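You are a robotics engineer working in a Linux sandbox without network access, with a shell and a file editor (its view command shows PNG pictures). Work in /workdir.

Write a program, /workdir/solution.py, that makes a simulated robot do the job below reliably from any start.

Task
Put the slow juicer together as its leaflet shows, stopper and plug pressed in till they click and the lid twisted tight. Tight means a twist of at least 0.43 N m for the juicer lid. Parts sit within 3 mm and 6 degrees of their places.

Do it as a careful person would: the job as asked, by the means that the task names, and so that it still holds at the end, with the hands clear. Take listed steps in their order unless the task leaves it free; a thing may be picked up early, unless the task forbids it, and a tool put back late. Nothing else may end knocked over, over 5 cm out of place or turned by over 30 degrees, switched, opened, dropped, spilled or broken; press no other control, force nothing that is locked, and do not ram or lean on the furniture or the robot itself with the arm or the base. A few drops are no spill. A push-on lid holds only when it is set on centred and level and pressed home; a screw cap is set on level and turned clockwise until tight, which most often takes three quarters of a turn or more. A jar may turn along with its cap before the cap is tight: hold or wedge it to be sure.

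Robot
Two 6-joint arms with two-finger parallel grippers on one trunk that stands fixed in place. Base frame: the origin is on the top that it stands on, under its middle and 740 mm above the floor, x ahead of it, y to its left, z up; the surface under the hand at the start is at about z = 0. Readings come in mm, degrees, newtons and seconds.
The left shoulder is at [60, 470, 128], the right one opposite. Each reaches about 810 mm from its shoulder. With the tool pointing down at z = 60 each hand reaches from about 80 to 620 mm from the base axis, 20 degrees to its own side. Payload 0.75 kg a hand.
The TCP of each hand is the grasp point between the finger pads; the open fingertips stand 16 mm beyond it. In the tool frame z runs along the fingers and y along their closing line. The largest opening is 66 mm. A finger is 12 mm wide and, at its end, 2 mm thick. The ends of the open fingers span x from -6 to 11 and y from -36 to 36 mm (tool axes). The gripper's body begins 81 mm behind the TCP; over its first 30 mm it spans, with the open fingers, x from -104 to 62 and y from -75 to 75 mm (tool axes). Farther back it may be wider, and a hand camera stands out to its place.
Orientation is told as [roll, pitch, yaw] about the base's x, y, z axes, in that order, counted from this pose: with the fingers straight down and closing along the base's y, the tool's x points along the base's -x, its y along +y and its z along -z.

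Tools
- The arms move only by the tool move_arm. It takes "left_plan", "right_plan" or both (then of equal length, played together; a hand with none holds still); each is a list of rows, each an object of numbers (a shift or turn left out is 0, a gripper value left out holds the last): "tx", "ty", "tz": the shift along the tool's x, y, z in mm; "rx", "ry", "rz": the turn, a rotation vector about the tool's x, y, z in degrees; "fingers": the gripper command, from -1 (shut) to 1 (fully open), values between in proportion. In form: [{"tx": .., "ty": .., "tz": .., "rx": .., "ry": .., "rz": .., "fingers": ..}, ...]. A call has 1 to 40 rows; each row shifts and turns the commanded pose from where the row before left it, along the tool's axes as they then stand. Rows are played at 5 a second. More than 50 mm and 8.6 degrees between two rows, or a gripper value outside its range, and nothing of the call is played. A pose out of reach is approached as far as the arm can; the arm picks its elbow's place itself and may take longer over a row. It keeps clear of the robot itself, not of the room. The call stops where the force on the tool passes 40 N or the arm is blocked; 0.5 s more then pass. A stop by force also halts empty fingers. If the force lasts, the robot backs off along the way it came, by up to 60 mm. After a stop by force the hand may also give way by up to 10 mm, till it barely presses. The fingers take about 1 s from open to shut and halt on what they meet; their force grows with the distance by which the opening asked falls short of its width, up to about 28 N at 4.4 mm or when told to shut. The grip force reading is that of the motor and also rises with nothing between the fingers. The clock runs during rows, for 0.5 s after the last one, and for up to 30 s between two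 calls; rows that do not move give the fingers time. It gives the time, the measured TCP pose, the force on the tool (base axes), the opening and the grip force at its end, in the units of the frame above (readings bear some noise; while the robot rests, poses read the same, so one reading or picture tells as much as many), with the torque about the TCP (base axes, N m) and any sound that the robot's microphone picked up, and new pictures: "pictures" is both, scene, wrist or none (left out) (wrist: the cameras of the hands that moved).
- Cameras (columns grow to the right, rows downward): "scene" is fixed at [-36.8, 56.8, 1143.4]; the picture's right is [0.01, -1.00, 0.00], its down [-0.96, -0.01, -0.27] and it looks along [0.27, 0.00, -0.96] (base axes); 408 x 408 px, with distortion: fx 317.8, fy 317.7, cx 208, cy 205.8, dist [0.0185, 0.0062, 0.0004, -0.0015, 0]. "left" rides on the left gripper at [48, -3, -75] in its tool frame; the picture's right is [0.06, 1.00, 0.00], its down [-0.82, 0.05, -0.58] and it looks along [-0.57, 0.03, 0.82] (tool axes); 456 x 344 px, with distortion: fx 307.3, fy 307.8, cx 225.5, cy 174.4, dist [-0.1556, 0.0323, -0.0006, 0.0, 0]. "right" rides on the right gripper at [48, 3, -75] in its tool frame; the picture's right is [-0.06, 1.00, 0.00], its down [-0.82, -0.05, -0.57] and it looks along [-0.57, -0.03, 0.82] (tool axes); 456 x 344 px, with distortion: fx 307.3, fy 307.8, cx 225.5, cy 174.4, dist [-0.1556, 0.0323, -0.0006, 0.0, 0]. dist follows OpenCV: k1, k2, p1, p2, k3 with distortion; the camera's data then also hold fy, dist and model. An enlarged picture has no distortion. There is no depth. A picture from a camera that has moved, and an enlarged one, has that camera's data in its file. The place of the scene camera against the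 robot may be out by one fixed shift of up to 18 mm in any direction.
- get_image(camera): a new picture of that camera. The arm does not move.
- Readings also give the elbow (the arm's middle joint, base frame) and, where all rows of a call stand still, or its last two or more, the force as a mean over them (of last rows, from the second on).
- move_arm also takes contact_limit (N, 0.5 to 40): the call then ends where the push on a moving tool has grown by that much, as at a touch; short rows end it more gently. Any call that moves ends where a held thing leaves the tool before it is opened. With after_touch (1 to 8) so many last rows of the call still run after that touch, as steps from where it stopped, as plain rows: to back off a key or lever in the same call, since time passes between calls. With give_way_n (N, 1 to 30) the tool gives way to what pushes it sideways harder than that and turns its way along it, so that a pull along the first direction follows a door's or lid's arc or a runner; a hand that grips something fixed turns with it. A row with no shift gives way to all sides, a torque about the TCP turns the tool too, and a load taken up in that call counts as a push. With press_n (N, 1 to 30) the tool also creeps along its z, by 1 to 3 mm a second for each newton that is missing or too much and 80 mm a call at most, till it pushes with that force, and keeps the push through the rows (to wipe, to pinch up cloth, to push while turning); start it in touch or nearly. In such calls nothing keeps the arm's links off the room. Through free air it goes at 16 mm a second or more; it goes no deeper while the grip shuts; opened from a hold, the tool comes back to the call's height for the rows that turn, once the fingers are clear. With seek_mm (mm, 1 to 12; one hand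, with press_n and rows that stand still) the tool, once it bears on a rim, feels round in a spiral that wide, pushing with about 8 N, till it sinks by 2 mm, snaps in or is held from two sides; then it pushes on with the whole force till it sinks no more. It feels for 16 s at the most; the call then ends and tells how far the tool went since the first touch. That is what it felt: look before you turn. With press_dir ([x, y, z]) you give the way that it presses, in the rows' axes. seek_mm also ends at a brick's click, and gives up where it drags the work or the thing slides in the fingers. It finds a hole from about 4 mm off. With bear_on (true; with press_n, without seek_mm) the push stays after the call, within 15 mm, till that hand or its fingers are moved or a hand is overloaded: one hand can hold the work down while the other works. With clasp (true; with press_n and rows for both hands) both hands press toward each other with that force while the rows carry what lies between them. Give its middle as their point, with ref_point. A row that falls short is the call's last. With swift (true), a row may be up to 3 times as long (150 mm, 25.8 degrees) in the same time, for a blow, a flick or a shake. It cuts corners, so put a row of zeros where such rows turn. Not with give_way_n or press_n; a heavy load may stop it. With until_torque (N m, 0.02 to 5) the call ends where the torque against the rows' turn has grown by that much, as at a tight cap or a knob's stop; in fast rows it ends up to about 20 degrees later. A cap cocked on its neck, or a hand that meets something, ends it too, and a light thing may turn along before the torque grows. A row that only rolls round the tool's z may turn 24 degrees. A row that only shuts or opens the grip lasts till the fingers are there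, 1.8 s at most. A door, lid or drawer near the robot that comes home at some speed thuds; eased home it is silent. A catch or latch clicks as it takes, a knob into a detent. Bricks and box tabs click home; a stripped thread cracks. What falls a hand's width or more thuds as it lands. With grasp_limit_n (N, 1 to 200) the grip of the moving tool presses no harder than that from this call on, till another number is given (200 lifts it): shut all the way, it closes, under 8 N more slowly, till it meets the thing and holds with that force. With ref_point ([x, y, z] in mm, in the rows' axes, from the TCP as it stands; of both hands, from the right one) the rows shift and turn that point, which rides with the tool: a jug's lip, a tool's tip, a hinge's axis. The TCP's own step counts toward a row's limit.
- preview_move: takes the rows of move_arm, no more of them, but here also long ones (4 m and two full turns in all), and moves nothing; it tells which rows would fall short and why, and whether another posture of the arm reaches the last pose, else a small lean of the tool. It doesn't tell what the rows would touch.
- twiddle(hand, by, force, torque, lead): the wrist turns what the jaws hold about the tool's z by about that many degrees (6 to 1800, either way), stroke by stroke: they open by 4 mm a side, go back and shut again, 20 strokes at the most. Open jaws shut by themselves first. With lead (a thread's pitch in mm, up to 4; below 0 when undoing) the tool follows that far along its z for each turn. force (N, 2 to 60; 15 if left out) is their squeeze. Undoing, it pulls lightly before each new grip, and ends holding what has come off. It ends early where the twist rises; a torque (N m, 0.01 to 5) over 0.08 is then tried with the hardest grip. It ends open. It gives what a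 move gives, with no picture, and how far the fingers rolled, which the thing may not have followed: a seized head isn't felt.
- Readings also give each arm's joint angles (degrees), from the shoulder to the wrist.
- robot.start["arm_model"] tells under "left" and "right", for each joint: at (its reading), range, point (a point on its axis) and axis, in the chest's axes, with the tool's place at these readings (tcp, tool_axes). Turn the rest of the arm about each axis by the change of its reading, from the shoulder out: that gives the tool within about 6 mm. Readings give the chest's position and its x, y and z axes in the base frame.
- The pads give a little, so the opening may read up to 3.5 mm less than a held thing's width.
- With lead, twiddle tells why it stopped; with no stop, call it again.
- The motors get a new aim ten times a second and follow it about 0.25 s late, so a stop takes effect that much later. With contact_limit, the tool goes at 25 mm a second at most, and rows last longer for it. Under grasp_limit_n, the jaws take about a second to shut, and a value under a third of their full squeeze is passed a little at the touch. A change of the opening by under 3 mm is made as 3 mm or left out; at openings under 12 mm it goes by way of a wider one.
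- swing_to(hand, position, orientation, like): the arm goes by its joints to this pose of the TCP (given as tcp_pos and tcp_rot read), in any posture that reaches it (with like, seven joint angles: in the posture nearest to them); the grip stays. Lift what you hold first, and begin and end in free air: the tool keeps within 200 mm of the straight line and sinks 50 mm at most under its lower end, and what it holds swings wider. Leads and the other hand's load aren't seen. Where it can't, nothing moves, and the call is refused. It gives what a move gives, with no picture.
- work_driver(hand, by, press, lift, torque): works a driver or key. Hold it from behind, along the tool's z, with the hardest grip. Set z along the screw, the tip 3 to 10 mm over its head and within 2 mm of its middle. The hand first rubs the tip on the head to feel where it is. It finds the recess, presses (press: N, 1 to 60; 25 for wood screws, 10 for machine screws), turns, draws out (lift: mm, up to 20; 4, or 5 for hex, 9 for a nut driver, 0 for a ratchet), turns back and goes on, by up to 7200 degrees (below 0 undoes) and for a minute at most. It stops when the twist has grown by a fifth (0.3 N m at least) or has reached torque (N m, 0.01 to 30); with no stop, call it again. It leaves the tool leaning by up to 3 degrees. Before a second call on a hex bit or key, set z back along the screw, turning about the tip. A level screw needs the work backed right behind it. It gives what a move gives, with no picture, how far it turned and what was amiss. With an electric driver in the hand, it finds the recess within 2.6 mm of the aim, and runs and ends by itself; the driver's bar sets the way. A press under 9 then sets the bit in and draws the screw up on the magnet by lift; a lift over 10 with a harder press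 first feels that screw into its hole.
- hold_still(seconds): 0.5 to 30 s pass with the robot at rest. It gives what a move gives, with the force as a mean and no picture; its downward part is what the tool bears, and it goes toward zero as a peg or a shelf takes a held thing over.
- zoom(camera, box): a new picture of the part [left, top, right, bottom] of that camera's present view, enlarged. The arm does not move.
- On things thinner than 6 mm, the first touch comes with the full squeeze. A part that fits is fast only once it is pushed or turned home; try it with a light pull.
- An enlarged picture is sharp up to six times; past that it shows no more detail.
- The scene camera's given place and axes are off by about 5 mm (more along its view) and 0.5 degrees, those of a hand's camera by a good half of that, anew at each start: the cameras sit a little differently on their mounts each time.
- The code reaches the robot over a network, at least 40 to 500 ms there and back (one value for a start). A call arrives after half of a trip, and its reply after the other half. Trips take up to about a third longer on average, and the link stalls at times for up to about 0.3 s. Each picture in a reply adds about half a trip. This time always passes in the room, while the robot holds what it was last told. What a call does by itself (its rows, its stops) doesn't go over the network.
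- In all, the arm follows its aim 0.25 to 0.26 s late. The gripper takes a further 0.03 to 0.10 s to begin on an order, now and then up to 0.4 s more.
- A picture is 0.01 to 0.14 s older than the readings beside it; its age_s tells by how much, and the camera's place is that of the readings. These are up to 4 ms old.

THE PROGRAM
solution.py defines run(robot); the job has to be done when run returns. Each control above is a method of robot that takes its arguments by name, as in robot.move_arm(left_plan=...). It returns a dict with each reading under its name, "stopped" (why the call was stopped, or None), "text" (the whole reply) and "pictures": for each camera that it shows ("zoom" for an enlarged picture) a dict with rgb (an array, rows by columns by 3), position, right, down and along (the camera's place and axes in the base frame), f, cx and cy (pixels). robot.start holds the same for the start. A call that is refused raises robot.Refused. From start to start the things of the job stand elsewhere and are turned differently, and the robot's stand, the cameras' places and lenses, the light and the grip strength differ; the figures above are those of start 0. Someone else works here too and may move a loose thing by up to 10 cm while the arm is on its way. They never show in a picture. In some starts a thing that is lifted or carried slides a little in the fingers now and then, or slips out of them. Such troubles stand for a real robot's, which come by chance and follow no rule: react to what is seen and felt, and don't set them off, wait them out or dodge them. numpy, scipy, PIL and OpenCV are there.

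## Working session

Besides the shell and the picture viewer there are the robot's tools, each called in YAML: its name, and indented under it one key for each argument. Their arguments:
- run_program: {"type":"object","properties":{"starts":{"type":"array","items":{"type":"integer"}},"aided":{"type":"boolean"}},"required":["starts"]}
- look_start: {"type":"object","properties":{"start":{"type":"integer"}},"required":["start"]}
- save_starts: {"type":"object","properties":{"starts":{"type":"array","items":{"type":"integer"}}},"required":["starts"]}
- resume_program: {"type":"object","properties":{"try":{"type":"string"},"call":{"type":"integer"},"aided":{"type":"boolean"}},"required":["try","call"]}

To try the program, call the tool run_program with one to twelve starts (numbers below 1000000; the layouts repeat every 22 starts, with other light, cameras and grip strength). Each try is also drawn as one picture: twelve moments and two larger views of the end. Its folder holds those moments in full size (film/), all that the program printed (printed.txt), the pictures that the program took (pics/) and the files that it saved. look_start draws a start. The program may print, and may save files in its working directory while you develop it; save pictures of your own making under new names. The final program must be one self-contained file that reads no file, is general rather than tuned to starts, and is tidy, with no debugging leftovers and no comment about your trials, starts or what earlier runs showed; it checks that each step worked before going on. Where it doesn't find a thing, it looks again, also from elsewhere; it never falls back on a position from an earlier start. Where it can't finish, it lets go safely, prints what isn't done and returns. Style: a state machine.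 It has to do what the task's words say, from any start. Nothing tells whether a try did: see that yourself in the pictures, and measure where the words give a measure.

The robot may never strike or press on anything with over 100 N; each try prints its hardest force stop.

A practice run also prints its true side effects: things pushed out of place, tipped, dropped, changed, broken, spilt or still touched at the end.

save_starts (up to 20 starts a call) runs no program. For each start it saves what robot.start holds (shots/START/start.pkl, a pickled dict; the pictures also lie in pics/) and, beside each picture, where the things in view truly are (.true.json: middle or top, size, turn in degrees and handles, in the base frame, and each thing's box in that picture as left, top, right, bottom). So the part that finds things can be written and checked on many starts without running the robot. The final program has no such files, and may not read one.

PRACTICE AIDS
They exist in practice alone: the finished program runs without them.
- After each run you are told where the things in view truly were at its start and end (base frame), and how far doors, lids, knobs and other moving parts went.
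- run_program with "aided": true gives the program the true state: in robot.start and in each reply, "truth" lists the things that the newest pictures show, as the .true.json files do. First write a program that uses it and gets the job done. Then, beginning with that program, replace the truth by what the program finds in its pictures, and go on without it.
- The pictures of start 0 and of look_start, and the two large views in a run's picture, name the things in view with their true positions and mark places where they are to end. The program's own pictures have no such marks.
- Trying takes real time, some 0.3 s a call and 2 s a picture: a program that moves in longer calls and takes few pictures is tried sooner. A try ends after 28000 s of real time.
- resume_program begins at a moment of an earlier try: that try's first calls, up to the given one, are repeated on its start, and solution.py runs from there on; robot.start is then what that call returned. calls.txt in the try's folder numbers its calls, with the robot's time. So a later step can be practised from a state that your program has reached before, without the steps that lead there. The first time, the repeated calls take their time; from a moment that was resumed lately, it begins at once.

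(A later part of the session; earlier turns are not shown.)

View /workdir/tmp/m1.png

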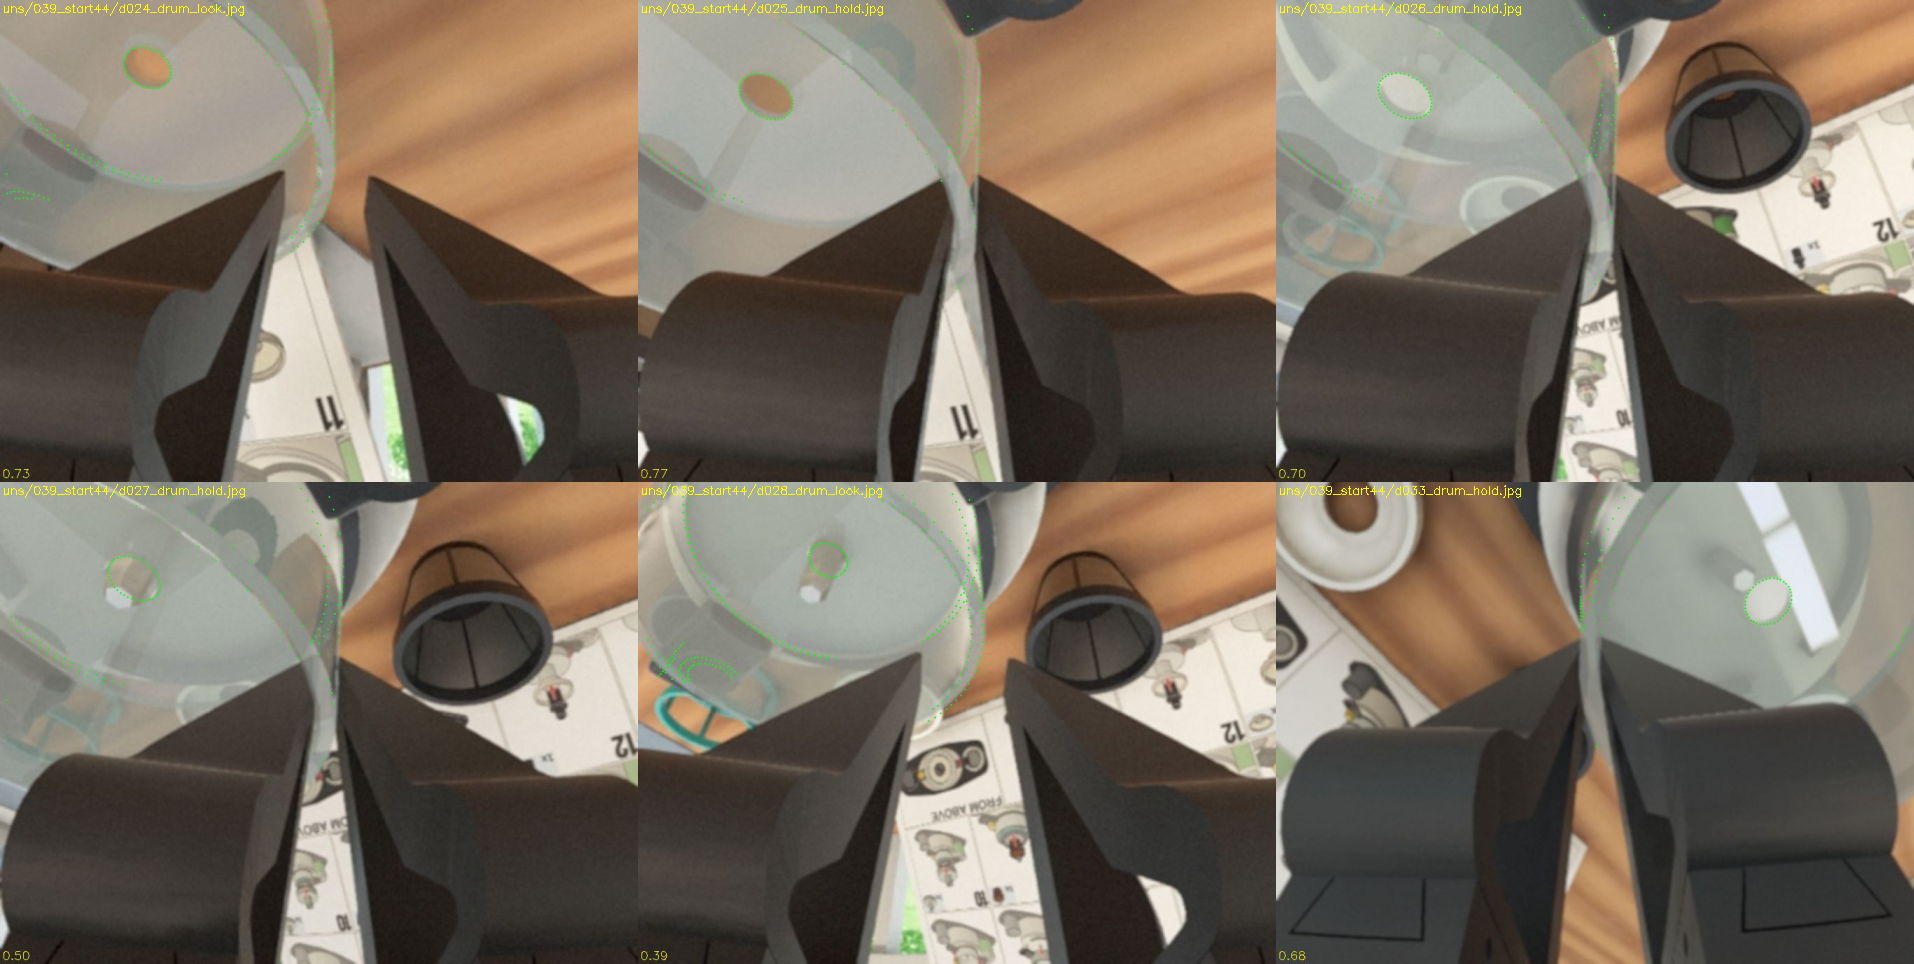

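```bash
cd /workdir && wc -l src/*.py && cat src/h_job.py
```

```text
   93 src/a_maths.py
  226 src/b_shapes.py
  218 src/c_vision.py
  245 src/d_arm.py
  140 src/e_room.py
  230 src/f_parts.py
  183 src/g_scene.py
  585 src/h_job.py
 1920 total
# ---------------------------------------------------------------- the job

CALIBRATION_VIEWS = ((0, 0, 0, 260), (70, 15, 0, 250), (-70, 15, 0, 250), (150, 35, 0, 240), (0, 10, 25, 220),
                     (0, 10, -25, 220), (-150, 45, 10, 240), (100, 30, -20, 200), (-100, 30, 20, 200), (0, -12, 0, 190))
PARKING = (60, 85, 20)          # how far out the idle arms are swung, in the order in which it is tried
TIGHT, TIGHTEST = 0.52, 0.66    # N m on the lid as the wrist reads it, friction allowed for: enough, and the aim
PATIENCE = 9                    # troubles with one part before the job is given up
HOPS = [(radius * math.cos(2.4 * k), radius * math.sin(2.4 * k), (0, 2, -2, 3.5, -3.5)[k % 5])
        for k, radius in enumerate(0.75 * np.sqrt(np.arange(12)))]


class Job:
    """The state machine. Each state is a method that returns the next one; Trouble leads to recover."""

    def __init__(self, robot):
        self.robot = robot
        self.arms = [Arm(robot, "right"), Arm(robot, "left")]
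        self.room = Room()
        self.scene_error = np.eye(4)
        self.backdrop = None    # a picture of the scene with the parts left out
        self.calibrated = False
        self.move = None
        self.troubles = 0
        self.fastened = set()

    def run(self):
        state = self.survey
        while state:
            try:
                state = state()
            except (Trouble, self.robot.Refused) as trouble:
                print(f"{state.__name__}: {trouble}")
                self.troubles += 1
                state = self.recover if self.troubles < PATIENCE else self.give_up if self.troubles < PATIENCE + 3 else None
        for part in PARTS:
            if part.name not in self.room.seated:
                print(f"Not done: the {part.name} is not in its place.")

    @property
    def next_part(self):
        return next((part for part in PARTS if part.name not in self.room.seated), None)

    @property
    def missing(self):
        return [part.name for part in PARTS if part.name not in self.room.poses]

    # ---- ways

    def travel(self, arm, pose, opening=None):
        """Takes the hand, with what it holds, through free air to a pose."""
        goal = arm.reach(pose, -2)
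        if goal is None:
            raise Trouble(f"the {arm.side} arm does not reach there")
        arm.synchronise()
        points = hand_points(max(arm.opening, opening or 0))
        if self.move and self.move.holding and self.move.arm is arm:
            points = np.r_[points, apply(inverse(self.move.grasp), self.move.part.shape.points[::5])]
        arm.trim = np.zeros(6)
        arm.follow(self.room.route(arm, goal, points), opening)

    def park(self, but=None, swing=PARKING[0]):
        """Swings the arms out to the sides, where they hide nothing and are out of each other's way."""
        for arm in self.arms:
            pose = arm.shoulder @ spin(2, swing * arm.outward) @ shift(400, 0, 192) @ TOOL_DOWN
            if arm is not but and norm(arm.miss(pose, FINGERTIPS)) > 40:
                self.travel(arm, pose)

    def back_off(self, arm, opening):
        """Stops pushing, opens the fingers and draws them away."""
        arm.synchronise()
        here = arm.tool()
        arm.grip(opening)
        arm.slide(here @ shift(0, 0, -25), 5)
        arm.slide(here @ BACK, 10)

    def over_shaft(self, height):
        """The right arm takes over, upright over the shaft; returns its pose with the fingertips at this height."""
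        arm = self.move.arm = self.arms[0]
        self.park(but=arm)
        base = self.room.poses["base"][:3, 3]
        return standing(*base + UP * (height + FINGERTIPS[2]), bearing(base - arm.shoulder[:3, 3])) @ TOOL_DOWN

    # ---- looks

    def view(self, arms, point, turn, pitch, roll, distance):
        """Takes a hand's camera to about this view of a point; returns its arm, or None if none gets there."""
        arms = sorted(arms, key=lambda arm: norm(point - arm.shoulder[:3, 3]))
        for more, arm in itertools.product((0, 10, 20, 30), arms):
            pose = viewpoint(arm, point, turn, pitch + more, roll, distance)
            joints = arm.reach(pose, 3)
            if joints is not None and self.room.clearance(arm, [joints], hand_points(66)) > 35:
                self.park(but=arm)
                self.travel(arm, pose, 66)
                return arm
        return None

    def locate(self, picture, name, guess, spread):
        """The part's pose near the guess in a picture, or None if its edges and colour don't show there."""
        shape = SHAPES[name]
        found = fit([picture], shape, guess, spread, shift(*guess[:3, 3]), self.room.blockers(name))
        faint = not shape.clear and Finder(picture, self.room).colour(name, found.pose) < 0.12
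        enough = 0.6 if faint else 0.36 if shape.clear or tilt(guess) > 45 else 0.52
        return found.pose if found.support > enough else None

    def check_hold(self):
        """Finds how the part really sits in the fingers."""
        move, arm, part = self.move, self.move.arm, self.move.part
        picture, tool = arm.look(), arm.tool()
        enough = 0.42 if part.shape.clear else 0.55
        for spread in ((1, 1, 2, 2.5, 2.5, 3.5), (5, 2, 6, 7, 12, 8), (5, 2, 6, 7, 30, 8)):
            squashes = [tool @ np.diag([1, share, 1, 1]) @ inverse(move.grasp) for share in part.squashes]
            found, guess = max(((fit([picture], part.shape, guess, spread, tool @ shift(0, 0, 12)), guess)
                                for guess in squashes), key=lambda pair: pair[0].merit)
            if found.support > enough or arm.empty:
                break
        if found.support >= (enough if arm.empty else enough - 0.1):
            move.grasp = move.grasp @ inverse(tool) @ guess @ np.linalg.inv(found.pose) @ tool
        elif move.to_seat or arm.empty:
            raise Trouble(f"the {part.name} doesn't show in the fingers")
        return picture

    def off_seat(self, part):
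        """How far the part is beside and above its seat, and how much it is tilted."""
        off = inverse(self.room.seat(part)) @ self.room.poses[part.name]
        return norm(off[:2, 3]), off[2, 3], tilt(off)

    # ---- states: finding
< truncated lines 183-337 >
....move.part
        toppled = tilt(move.source) > 45
        on_table = move.source[2, 3] < 5 and not toppled
        spread = (7, 7, 1.5, 0.5, 0.5, 3 * part.shape.keyed) if on_table else (3, 3, 2, 3, 3, 2 + 6 * toppled)
        pose = self.locate(move.arm.look(), part.name, move.source, spread)
        if pose is None:
            self.room.lose(part.name)
            raise Trouble(f"the {part.name} is not where it was")
        self.room.last_seen[part.name] = pose[:3, 3]
        return levelled(pose) if on_table else pose

    def grasp(self):
        move, arm, part = self.move, self.move.arm, self.move.part
        pose = move.source @ move.grasp
        clear = apply(move.source, part.shape.points)[:, 2].max() - apply(pose, FINGERTIPS)[2] + 5
        before = pose
        if part.offset and tilt(move.source) > 45:
            before = shift(*move.source[:3, 2] * (part.shape.height - part.tips + 6)) @ pose
        arm.slide(shift(0, 0, clear + 14) @ before)
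        arm.line_up(before, FINGERTIPS, clear, 1.5)
        if norm((self.look_at_source() - move.source)[:2, 3]) > 4:
            raise Trouble(f"the {part.name} has moved")
        if arm.sink(before, FINGERTIPS, 5) > 4:
            raise Trouble(f"the fingers meet something above the {part.name}")
        if before is not pose:
            arm.correct(pose)
        arm.settle(pose, FINGERTIPS, 1.2)
        in_cup = part.name == "sieve" and move.source[2, 3] > 50     # squashed foam would push the cup aside
        arm.grip(0, 5 if in_cup else part.squeeze)
        move.grasp, move.holding = inverse(move.source) @ arm.tool(), True
        del self.room.poses[part.name]
        arm.rise(10 if move.touch_up else 30)
        if in_cup:
            arm.grip(0)
        return self.carry

    def carry(self):
        move, arm, part = self.move, self.move.arm, self.move.part
        self.check_hold()
        if not move.touch_up:
            cost, move.target = best_turn(self.room, arm, part, move.target, move.grasp, move.entry + 22)
            if cost == np.inf:
                return self.put_aside
            if move.to_seat and part.name in BUNGS:
                self.find_socket()
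            else:
                self.travel(arm, move.tool(move.entry + 22))
                self.check_hold()
        arm.sounds = ""
        return self.lower

    def find_socket(self):
        """The drum has some play on the base, so the camera looks past the held bung to see where its socket is."""
        room, move, arm, part = self.room, self.move, self.move.arm, self.move.part
        pose = move.tool()
        pose[:3, 3] = apply(room.poses["drum"], (part.x, 0, Drum.SOCKET)) - pose[:3, :3] @ (10, 0, 76)
        self.travel(arm, pose)
        picture = self.check_hold()
        picture.hide(apply(room.poses["drum"] @ shift(-1.1 * part.x), box_points((-38, -25, 0), (38, 25, 45))))
        found = fit([picture], SHAPES["spouts"], room.poses["drum"], (1.2, 1.2, 0.2, 0.1, 0.1, 1.2),
                    blockers=room.blockers("drum") + [(part.shape, arm.tool() @ inverse(move.grasp))])
        if found.support > 0.4 and found.seen > 0.15:
            room.poses["drum"] = found.pose
        move.target[:2, 3] = room.seat(part)[:2, 3]
        arm.slide(move.tool(move.entry + 38))
        arm.slide(move.tool(move.entry + 18))

    def lower(self):
        """Lowers the part gently; where it comes to rest on an edge, lifts it and tries a little to the side."""
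        move, arm, part = self.move, self.move.arm, self.move.part
        height = move.entry
        for x, y, turn in HOPS[:None if move.to_seat and not move.touch_up else 1]:
            place = shift(x, y) @ move.target @ spin(2, turn * part.shape.keyed)
            on_shaft = part.name == "auger" and move.to_seat
            height = arm.come_down(place @ move.grasp, move.foot, height + 3, 0.4, near=18 if on_shaft else 3)
            if on_shaft and 3 < height < 18:
                height = self.turn_in()
            if height < (6 if part.name in PUSH_FITS else 3) or not move.to_seat or move.touch_up:
                return self.release
            arm.rise(16)
            self.check_hold()
        move.setbacks += 1
        raise Trouble(f"the {part.name} stays {height:.0f} mm above its place")

    def turn_in(self):
        """Turns the auger to and fro under a light push till its socket takes the six-sided shaft."""
        move, arm = self.move, self.move.arm
        start = move.height()
        for turn in [0] + [6] * 6 + [-6] * 12:
            move.target = move.target @ spin(2, turn)
            arm.bear_down(move.tool(), move.foot, 6)
            if move.height() < start - 4:
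                arm.bear_down(move.tool(), move.foot, 0)
                return arm.sink(move.tool(), move.foot, near=3)
        return move.height()

    def release(self):
        """Lets go; a push fit is first pushed as far as the grip bears."""
        move, arm, part = self.move, self.move.arm, self.move.part
        if move.to_seat and part.name in BUNGS:
            self.press_till(self.clicked, (10, 14))
        if part.name == "sieve":
            arm.grip(0, 5)      # the foam has to be round again before it fits the cup
            with contextlib.suppress(Trouble):
                arm.sink(move.tool((2.5 - part.drop) * move.to_seat), move.foot, 2.5, near=5)
        move.holding, self.room.last_seen[part.name] = False, move.target[:3, 3]
        self.room.poses[part.name] = shift(0, 0, -part.drop * (move.to_seat and part.name != "seal")) @ move.target
        self.back_off(arm, part.opening)
        if part.name in BUNGS and self.clicked():
            self.fastened.add(part.name)
        return self.verify if move.to_seat else self.choose

    def put_aside(self):
        """Sets a part that doesn't get to its target down on another spot of the table, or where it was."""
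        move, arm, part = self.move, self.move.arm, self.move.part
        spots = [spot for spot in free_spots(self.room, part, move.source[:3, 3]) if norm((spot - move.target)[:2, 3]) > 90]
        turns = (best_turn(self.room, arm, part, spot, move.grasp, 45, 15) for spot in spots)
        move.target, move.to_seat = next((pose for cost, pose in turns if cost < 15), move.source), False
        self.travel(arm, move.tool(45))
        arm.come_down(move.tool(), move.foot, 27, 2.0)
        move.holding, self.room.last_seen[part.name] = False, move.target[:3, 3]
        self.back_off(arm, part.opening)
        raise Trouble(f"the {part.name} has to be taken anew")

    # ---- states: fastening

    def clicked(self):
        return "snap" in self.move.arm.sounds

    def press_till(self, home, forces):
        """Presses harder and harder till a test says that the part is home; returns the test's last word."""
        for force in forces:
            if home():
                break
            self.move.arm.press(force)
        return home()

    def click(self):
        """Presses a bung that hasn't clicked yet home with the shut fingertips."""
        arm, part = self.move.arm, self.move.part
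        pose = arm.tool()
        corner = FINGERTIPS + (np.clip(-60 * pose[2, 0], -5, 5), 0, 0)
        top = np.r_[self.room.poses[part.name][:2, 3], self.room.seat(part)[2, 3] + part.shape.height]
        pose = shift(*top - apply(pose, corner) - 2 * UP) @ pose
        arm.slide(shift(0, 0, 26) @ pose, opening=0)
        arm.come_down(pose, corner, 11, 0.8)
        self.press_till(self.clicked, (10, 14, 18, 22, 26, 30, 30))
        self.back_off(arm, 0)
        if not self.clicked():
            raise Trouble(f"the {part.name} doesn't click")
        self.fastened.add(part.name)
        return self.verify

    def press_seal(self, opening, height, forces):
        """Presses on the seal with the fingertips, two bars along its slope, till they are down to a height."""
        part, seal = self.move.part, self.room.poses["seal"]
        pose, top = self.over_shaft(height), apply(seal, (0, 0, part.shape.height))
        turn = (bearing(seal[:, 2]) - bearing(pose[:, 0]) + 90) % 180 - 90
        pose = pose @ spin(2, -turn * (tilt(seal) > 4)) @ shift(-FINGERTIPS[0])
        arm, clear = self.move.arm, max(top[2] + 0.2 * tilt(seal), Base.SHAFT) + 4 - height
        self.travel(arm, shift(0, 0, clear + 22) @ pose, opening)
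        arm.come_down(pose, FINGERTIPS, clear, 0.4)
        home = self.press_till(lambda: arm.miss(pose, FINGERTIPS)[2] > -1, forces)
        arm.press(24)
        self.back_off(arm, 30)
        return home

    def level_seal(self):
        """Presses the seal level and flush with the shaft's end."""
        self.press_seal(12, Base.SHAFT, (14, 20))
        self.room.poses["seal"] = shift(0, 0, Base.SHAFT - 119) @ self.room.seat(self.move.part)
        self.move.levelled = True
        return self.verify

    def push_seal(self):
        """The fingertips straddle the shaft and push the seal down to the drum's floor."""
        part = self.move.part
        if not self.press_seal(16.5, part.z + part.shape.height + 2, (12, 16, 20, 23, 26, 28, 28)):
            raise Trouble("the seal doesn't go down the shaft")
        self.room.poses["seal"] = self.room.seat(part)
        self.fastened.add("seal")
        return self.verify

    def tighten(self):
        """Takes the lid by its chute and turns it clockwise, stroke by stroke, till the wrist reads that it is tight."""
        pose = self.over_shaft(self.move.part.z + 52)
        arm, axis, most = self.move.arm, (0, 0, FINGERTIPS[2]), 0.0
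        beside_chute = pose @ shift(55, 0, -55)
        self.travel(arm, beside_chute, 66)
        arm.slide(shift(0, 0, 16) @ pose, 8)
        arm.come_down(pose, axis, 5, 1.0)
        straight = arm.aim[5]
        for stroke in range(5):
            arm.roll(-150 - arm.aim[5])
            arm.settle(pose, axis)
            arm.grip(0)
            turned, slipped, torque, peak = 0, 0, 0.0, 0.0
            while peak < TIGHTEST and slipped < 4 and turned < 290:
                step = 3 if max(most, peak) > 0.25 else 12
                turned, torque = turned + step, arm.roll(step)
                slipped, peak = (slipped + 1) * (peak > max(torque, 0.25)), max(peak, torque)
            most = max(most, peak)
            arm.roll(-2 * torque)
            arm.grip(66)
            if most >= max(TIGHT, TIGHTEST - 0.05 * stroke):
                break
        arm.roll(straight - arm.aim[5])
        arm.slide(beside_chute, 8)
        if most < TIGHT:
            raise Trouble(f"the lid takes only {most:.2f} N m")
        self.fastened.add("lid")
        return self.verify

    # ---- states: checking

    def judge(self):
        """The state that follows for a part seen at its seat; None if it has to be taken and put in anew."""
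        part = self.move.part
        beside, above, slant = self.off_seat(part)
        fasten = {"stopper": self.click, "plug": self.click, "lid": self.tighten}.get(part.name)
        if part.name == "seal" and beside < 5 and above < part.drop + 9 and slant < 40:
            level = slant < 4.5 + self.troubles
            if above > 15 and not (self.move.levelled and level):
                return self.level_seal
            return self.accept if part.name in self.fastened and above < 4 and level else self.push_seal
        if part.name in self.fastened:
            return self.accept if beside < 5 and abs(above) < 5 else None
        if fasten:
            return fasten if beside < 3.5 and -4 < above < part.drop + 5 and slant < 8 - 4 * (part.name == "lid") else None
        play = 3.5 if part.name not in STANDING_FREE else 2.8 if self.move.touch_up else 2.4 if part.name == "sieve" else 1.7
        play += 0.3 * self.troubles
        return self.accept if beside < play and abs(above) < 4.5 and slant < 4 else None

    def verify(self):
        """Looks at the part that the hand has just let go."""
        room, part = self.room, self.move.part
        guess, slant = room.poses.pop(part.name), 12 if part.name == "seal" else 2
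        spread = (2, 2, 2.5 + slant / 6, slant, slant, 1.5 * part.shape.keyed)
        pose = self.locate(self.move.arm.look(), part.name, guess, spread)
        if pose is None:
            raise Trouble(f"the {part.name} doesn't show in its place")
        room.poses[part.name] = pose
        state = self.judge()
        if state:
            self.troubles += part.name in self.fastened and state != self.accept
            return state
        self.fastened.discard(part.name)
        complaint = "the {} is {:.1f} mm beside and {:.1f} mm above its place, tilted by {:.0f} degrees"
        if self.troubles:
            raise Trouble(complaint.format(part.name, *self.off_seat(part)))
        print("verify:", complaint.format(part.name, *self.off_seat(part)))
        self.troubles += 1
        return self.choose

    def accept(self):
        """Counts the part as seated. The sieve is light, so it is looked at again after the presses beside it."""
        room, part = self.room, self.move.part
        seat = room.seat(part)
        if part.name in STANDING_FREE:
            seat[:2, 3] = (seat + room.poses[part.name])[:2, 3] / 2
        room.poses[part.name] = seat
        room.seated.add(part.name)
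        room.seated -= {"plug": {"sieve"}, "pusher": {"sieve", "pulp cup"}}.get(part.name, set())
        self.troubles = 0
        return self.choose

    # ---- states: when something has gone wrong

    def recover(self):
        """Goes on with a part that is still in the fingers; else clears the hand and looks at everything again."""
        move = self.move
        for arm in self.arms:
            arm.synchronise()
        if move and move.holding:
            move.arm.grip(0, move.part.squeeze)
        if move and move.holding and not move.arm.empty:
            move.setbacks += 1
            if move.touch_up:
                return self.release
            over_seat = norm(move.arm.miss(move.tool(), move.foot)[:2]) < 15
            with contextlib.suppress(Trouble):
                move.arm.rise(float(np.clip((move.entry + 22 - move.height()) * over_seat, 10, 90)))
            return self.carry if move.to_seat and move.setbacks < 3 else self.put_aside
        if move and move.holding:
            self.room.last_seen[move.part.name], move.holding = apply(move.arm.tool(), move.foot), False
        if move:
            move.arm.grip(max(move.part.opening, move.arm.opening))
            if self.room.clearance(move.arm, [move.arm.joints], hand_points(66)) < 25:
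                with contextlib.suppress(Trouble):
                    move.arm.rise(40)
        return self.survey

    def give_up(self):
        """Sets down what is held and clears the hands."""
        for arm in self.arms:
            arm.synchronise()
        if self.move and self.move.holding and not self.move.arm.empty:
            return self.put_aside
        self.park()
        return None


def run(robot):
    Job(robot).run()
```

```bash
cd /workdir && sed -n 118,282p src/h_job.py
```

```text
        elif move.to_seat or arm.empty:
            raise Trouble(f"the {part.name} doesn't show in the fingers")
        return picture

    def off_seat(self, part):
        """How far the part is beside and above its seat, and how much it is tilted."""
        off = inverse(self.room.seat(part)) @ self.room.poses[part.name]
        return norm(off[:2, 3]), off[2, 3], tilt(off)

    # ---- states: finding

    def survey(self):
        """The scene camera finds the base and the loose parts; where one is missing, the arms step aside."""
        room = self.room
        for swing in np.roll(PARKING, -self.troubles):
            self.park(swing=swing)
            shot = overhead(self.robot)
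            picture = Picture(shot, self.scene_error @ camera_pose(shot))
            picture.hidden[shot["rgb"].max(2) == 0] = 1
            for corners in bodies(self.arms[0]) + bodies(self.arms[1]):
                picture.hide(corners)
            finder = Finder(picture, room, self.backdrop)
            if "base" not in room.poses and not self.find_base(finder):
                continue
            picture.hide(apply(room.leaflet, SHEET))
            self.follow_base(picture)
            for name, pose in list(room.poses.items()):
                if name not in ("base", *room.seated) and finder.in_view(name, pose):
                    score, room.poses[name] = finder.confirm(name, pose)
                    if score < Finder.SURE:
                        del room.poses[name]
            finder.find(self.missing, table_points(*TABLE, 4), toppled=self.calibrated)
            if self.calibrated and not self.missing and not self.backdrop:
                self.backdrop = picture
                for shape, pose in room.blockers():
                    picture.hide(apply(pose, shape.points))
            if all(map(self.near_juicer, self.missing)):
                break
        if "base" not in room.poses:
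            raise Trouble("the scene camera doesn't find the base")
        return self.choose if self.calibrated else self.calibrate

    def near_juicer(self, name):
        """Whether a part was last seen so near the juicer that this, not an arm, may hide it."""
        room = self.room
        return name in room.last_seen and norm((room.last_seen[name] - room.poses["base"][:3, 3])[:2]) < 180

    def find_base(self, finder):
        """Finds the base, whose size also tells the scene camera's height, and the leaflet behind it."""
        score, pose = finder.candidates("base", [np.eye(4)], table_points((150, -350), (600, 250), 4))[0]
        if score < 0.55:
            return False
        pose = pose @ spin(2, 180 * (pose[1, 0] > 0))
        pose = fit([finder.picture], SHAPES["base"], pose, (5, 5, 12, 0, 0, 1)).pose
        self.scene_error = shift(0, 0, -pose[2, 3])
        finder.picture.pose = self.scene_error @ finder.picture.pose
        self.room.poses["base"] = self.scene_error @ pose
        leaflet = finder.leaflet()
        if leaflet is not None:
            self.room.leaflet = leaflet
        return True

    def follow_base(self, picture):
        """If the base has been moved, notes where it and the parts on it are now."""
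        room, base = self.room, self.room.poses["base"]
        found = fit([picture], SHAPES["base"], base, (40, 40, 0, 0, 0, 6), blockers=room.blockers("base"))
        way = unscrew(inverse(base) @ found.pose)
        if found.support > 0.55 and (norm(way[:2]) > 2 or abs(way[5]) > 1.2):
            print("survey: the base has been moved")
            room.shift(found.pose @ inverse(base), ("base", *room.seated))
            self.calibrated = self.move is not None

    def calibrate(self):
        """Each hand's camera sees the base from several sides, which tells the errors of its arm."""
        room, base_shape = self.room, SHAPES["base"]
        for arm, spread in zip(self.arms, ((15, 15, 1), (0.1, 0.1, 0.02))):
            start, sightings = room.poses["base"], []
            for view in CALIBRATION_VIEWS:
                base = room.poses["base"]
                if not self.view([arm], apply(base, (0, 0, 90)), *view):
                    continue
                picture, blockers = arm.look(), room.blockers("base")
                doubt = np.array([18, 18, 8, 2.5, 2.5, 3]) * (1 if len(sightings) < 3 else 0.4)
                found = fit([picture], base_shape, base, doubt, base @ shift(0, 0, 100), blockers, 5)
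                found = fit([picture], base_shape, found.pose, (3, 3, 3, 1, 1, 1), blockers=blockers)
                if found.support > 0.55:
                    sightings.append(sighting(arm.joints, picture, found))
                    change = adjust(arm, start, spread, sightings) @ inverse(base)
                    room.shift(change, list(room.poses))
                    room.leaflet, self.scene_error = change @ room.leaflet, change @ self.scene_error
            if len(sightings) < 5:
                raise Trouble(f"the {arm.side} hand's camera doesn't find the base")
        self.calibrated = True
        return self.survey

    def search(self):
        """The hands' cameras look for a part that the scene camera doesn't find: at its seat, then all round."""
        room, part = self.room, self.next_part
        seat, base = room.seat(part), room.poses["base"]
        for turn in (0, 90):
            arm = self.view(self.arms, seat[:3, 3] + part.shape.height / 2 * UP, turn, 0, 0, 210)
            picture = arm and arm.look()
            for height in (0, part.drop + part.entry / 2, part.drop + part.entry) if arm else ():
                pose = self.locate(picture, part.name, shift(0, 0, height) @ seat, (6, 6, 7, 9, 9, 3))
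                if pose is not None:
                    room.poses[part.name] = pose
                    return self.choose
        for x, y in ((0, 0), (-150, -130), (150, -130), (-150, 130), (150, 130), (330, 0), (-330, 0), (330, 200)):
            arm = self.view(self.arms, apply(base, (x, y, 0)), 0, 0, 0, 400)
            if arm:
                Finder(arm.look(), room).find([part.name], room.resting_spots(), toppled=True)
            if part.name in room.poses:
                return self.choose
        raise Trouble(f"the {part.name} is nowhere to be seen")

    def inspect(self):
        """A hand's camera looks from three sides at a part that has strayed, to see how it rests."""
        room, part, finders = self.room, self.next_part, []
        middle = apply(room.poses[part.name], (0, 0, part.shape.height / 2))
        for turn in (-110, 0, 110, 55, -55, 165):
            arm = len(finders) < 3 and self.view(self.arms, middle, turn, 0, 0, 230)
            if arm:
                finders.append(Finder(arm.look(), room))
        room.strayed.discard(part.name)
        if not finders:
            return self.choose
        room.lose(part.name)
        spots = room.resting_spots()
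        score, pose = best_rest(finders, part.name, spots[norm((spots - middle)[:, :2]) < 50])
        if score < Finder.SURE + 0.18 - 0.08 * len(finders):
            raise Trouble(f"the {part.name} is not where it seemed to be")
        room.in_vain.pop()
        room.poses[part.name], room.last_seen[part.name] = pose, pose[:3, 3]
        return self.choose

    # ---- states: carrying

    def choose(self):
        part = self.next_part
        if part is None:
            self.park()
            return None
        if part.name not in self.room.poses:
            return self.search
        if part.name in self.room.strayed:
            return self.inspect
        move = plan(self.room, self.arms, part)
        if move is None:
            self.room.lose(part.name)
            raise Trouble(f"no arm can take the {part.name}")
        self.move = move
        move.touch_up = part.name in STANDING_FREE and "drum" in self.room.seated and self.off_seat(part)[0] < 10
        return self.approach

    def approach(self):
        """Takes the hand near the part and has a close look at it."""
        move, arm, part = self.move, self.move.arm, self.move.part
        self.park(but=arm)
        self.travel(arm, move.source @ move.grasp @ BACK, part.opening)
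        move.source = self.room.poses[part.name] = self.look_at_source()
        return self.judge() or self.grasp

    def look_at_source(self):
        """Where the hand's camera now sees the part that is to be taken."""
        move, part = self.move, self.move.part
```

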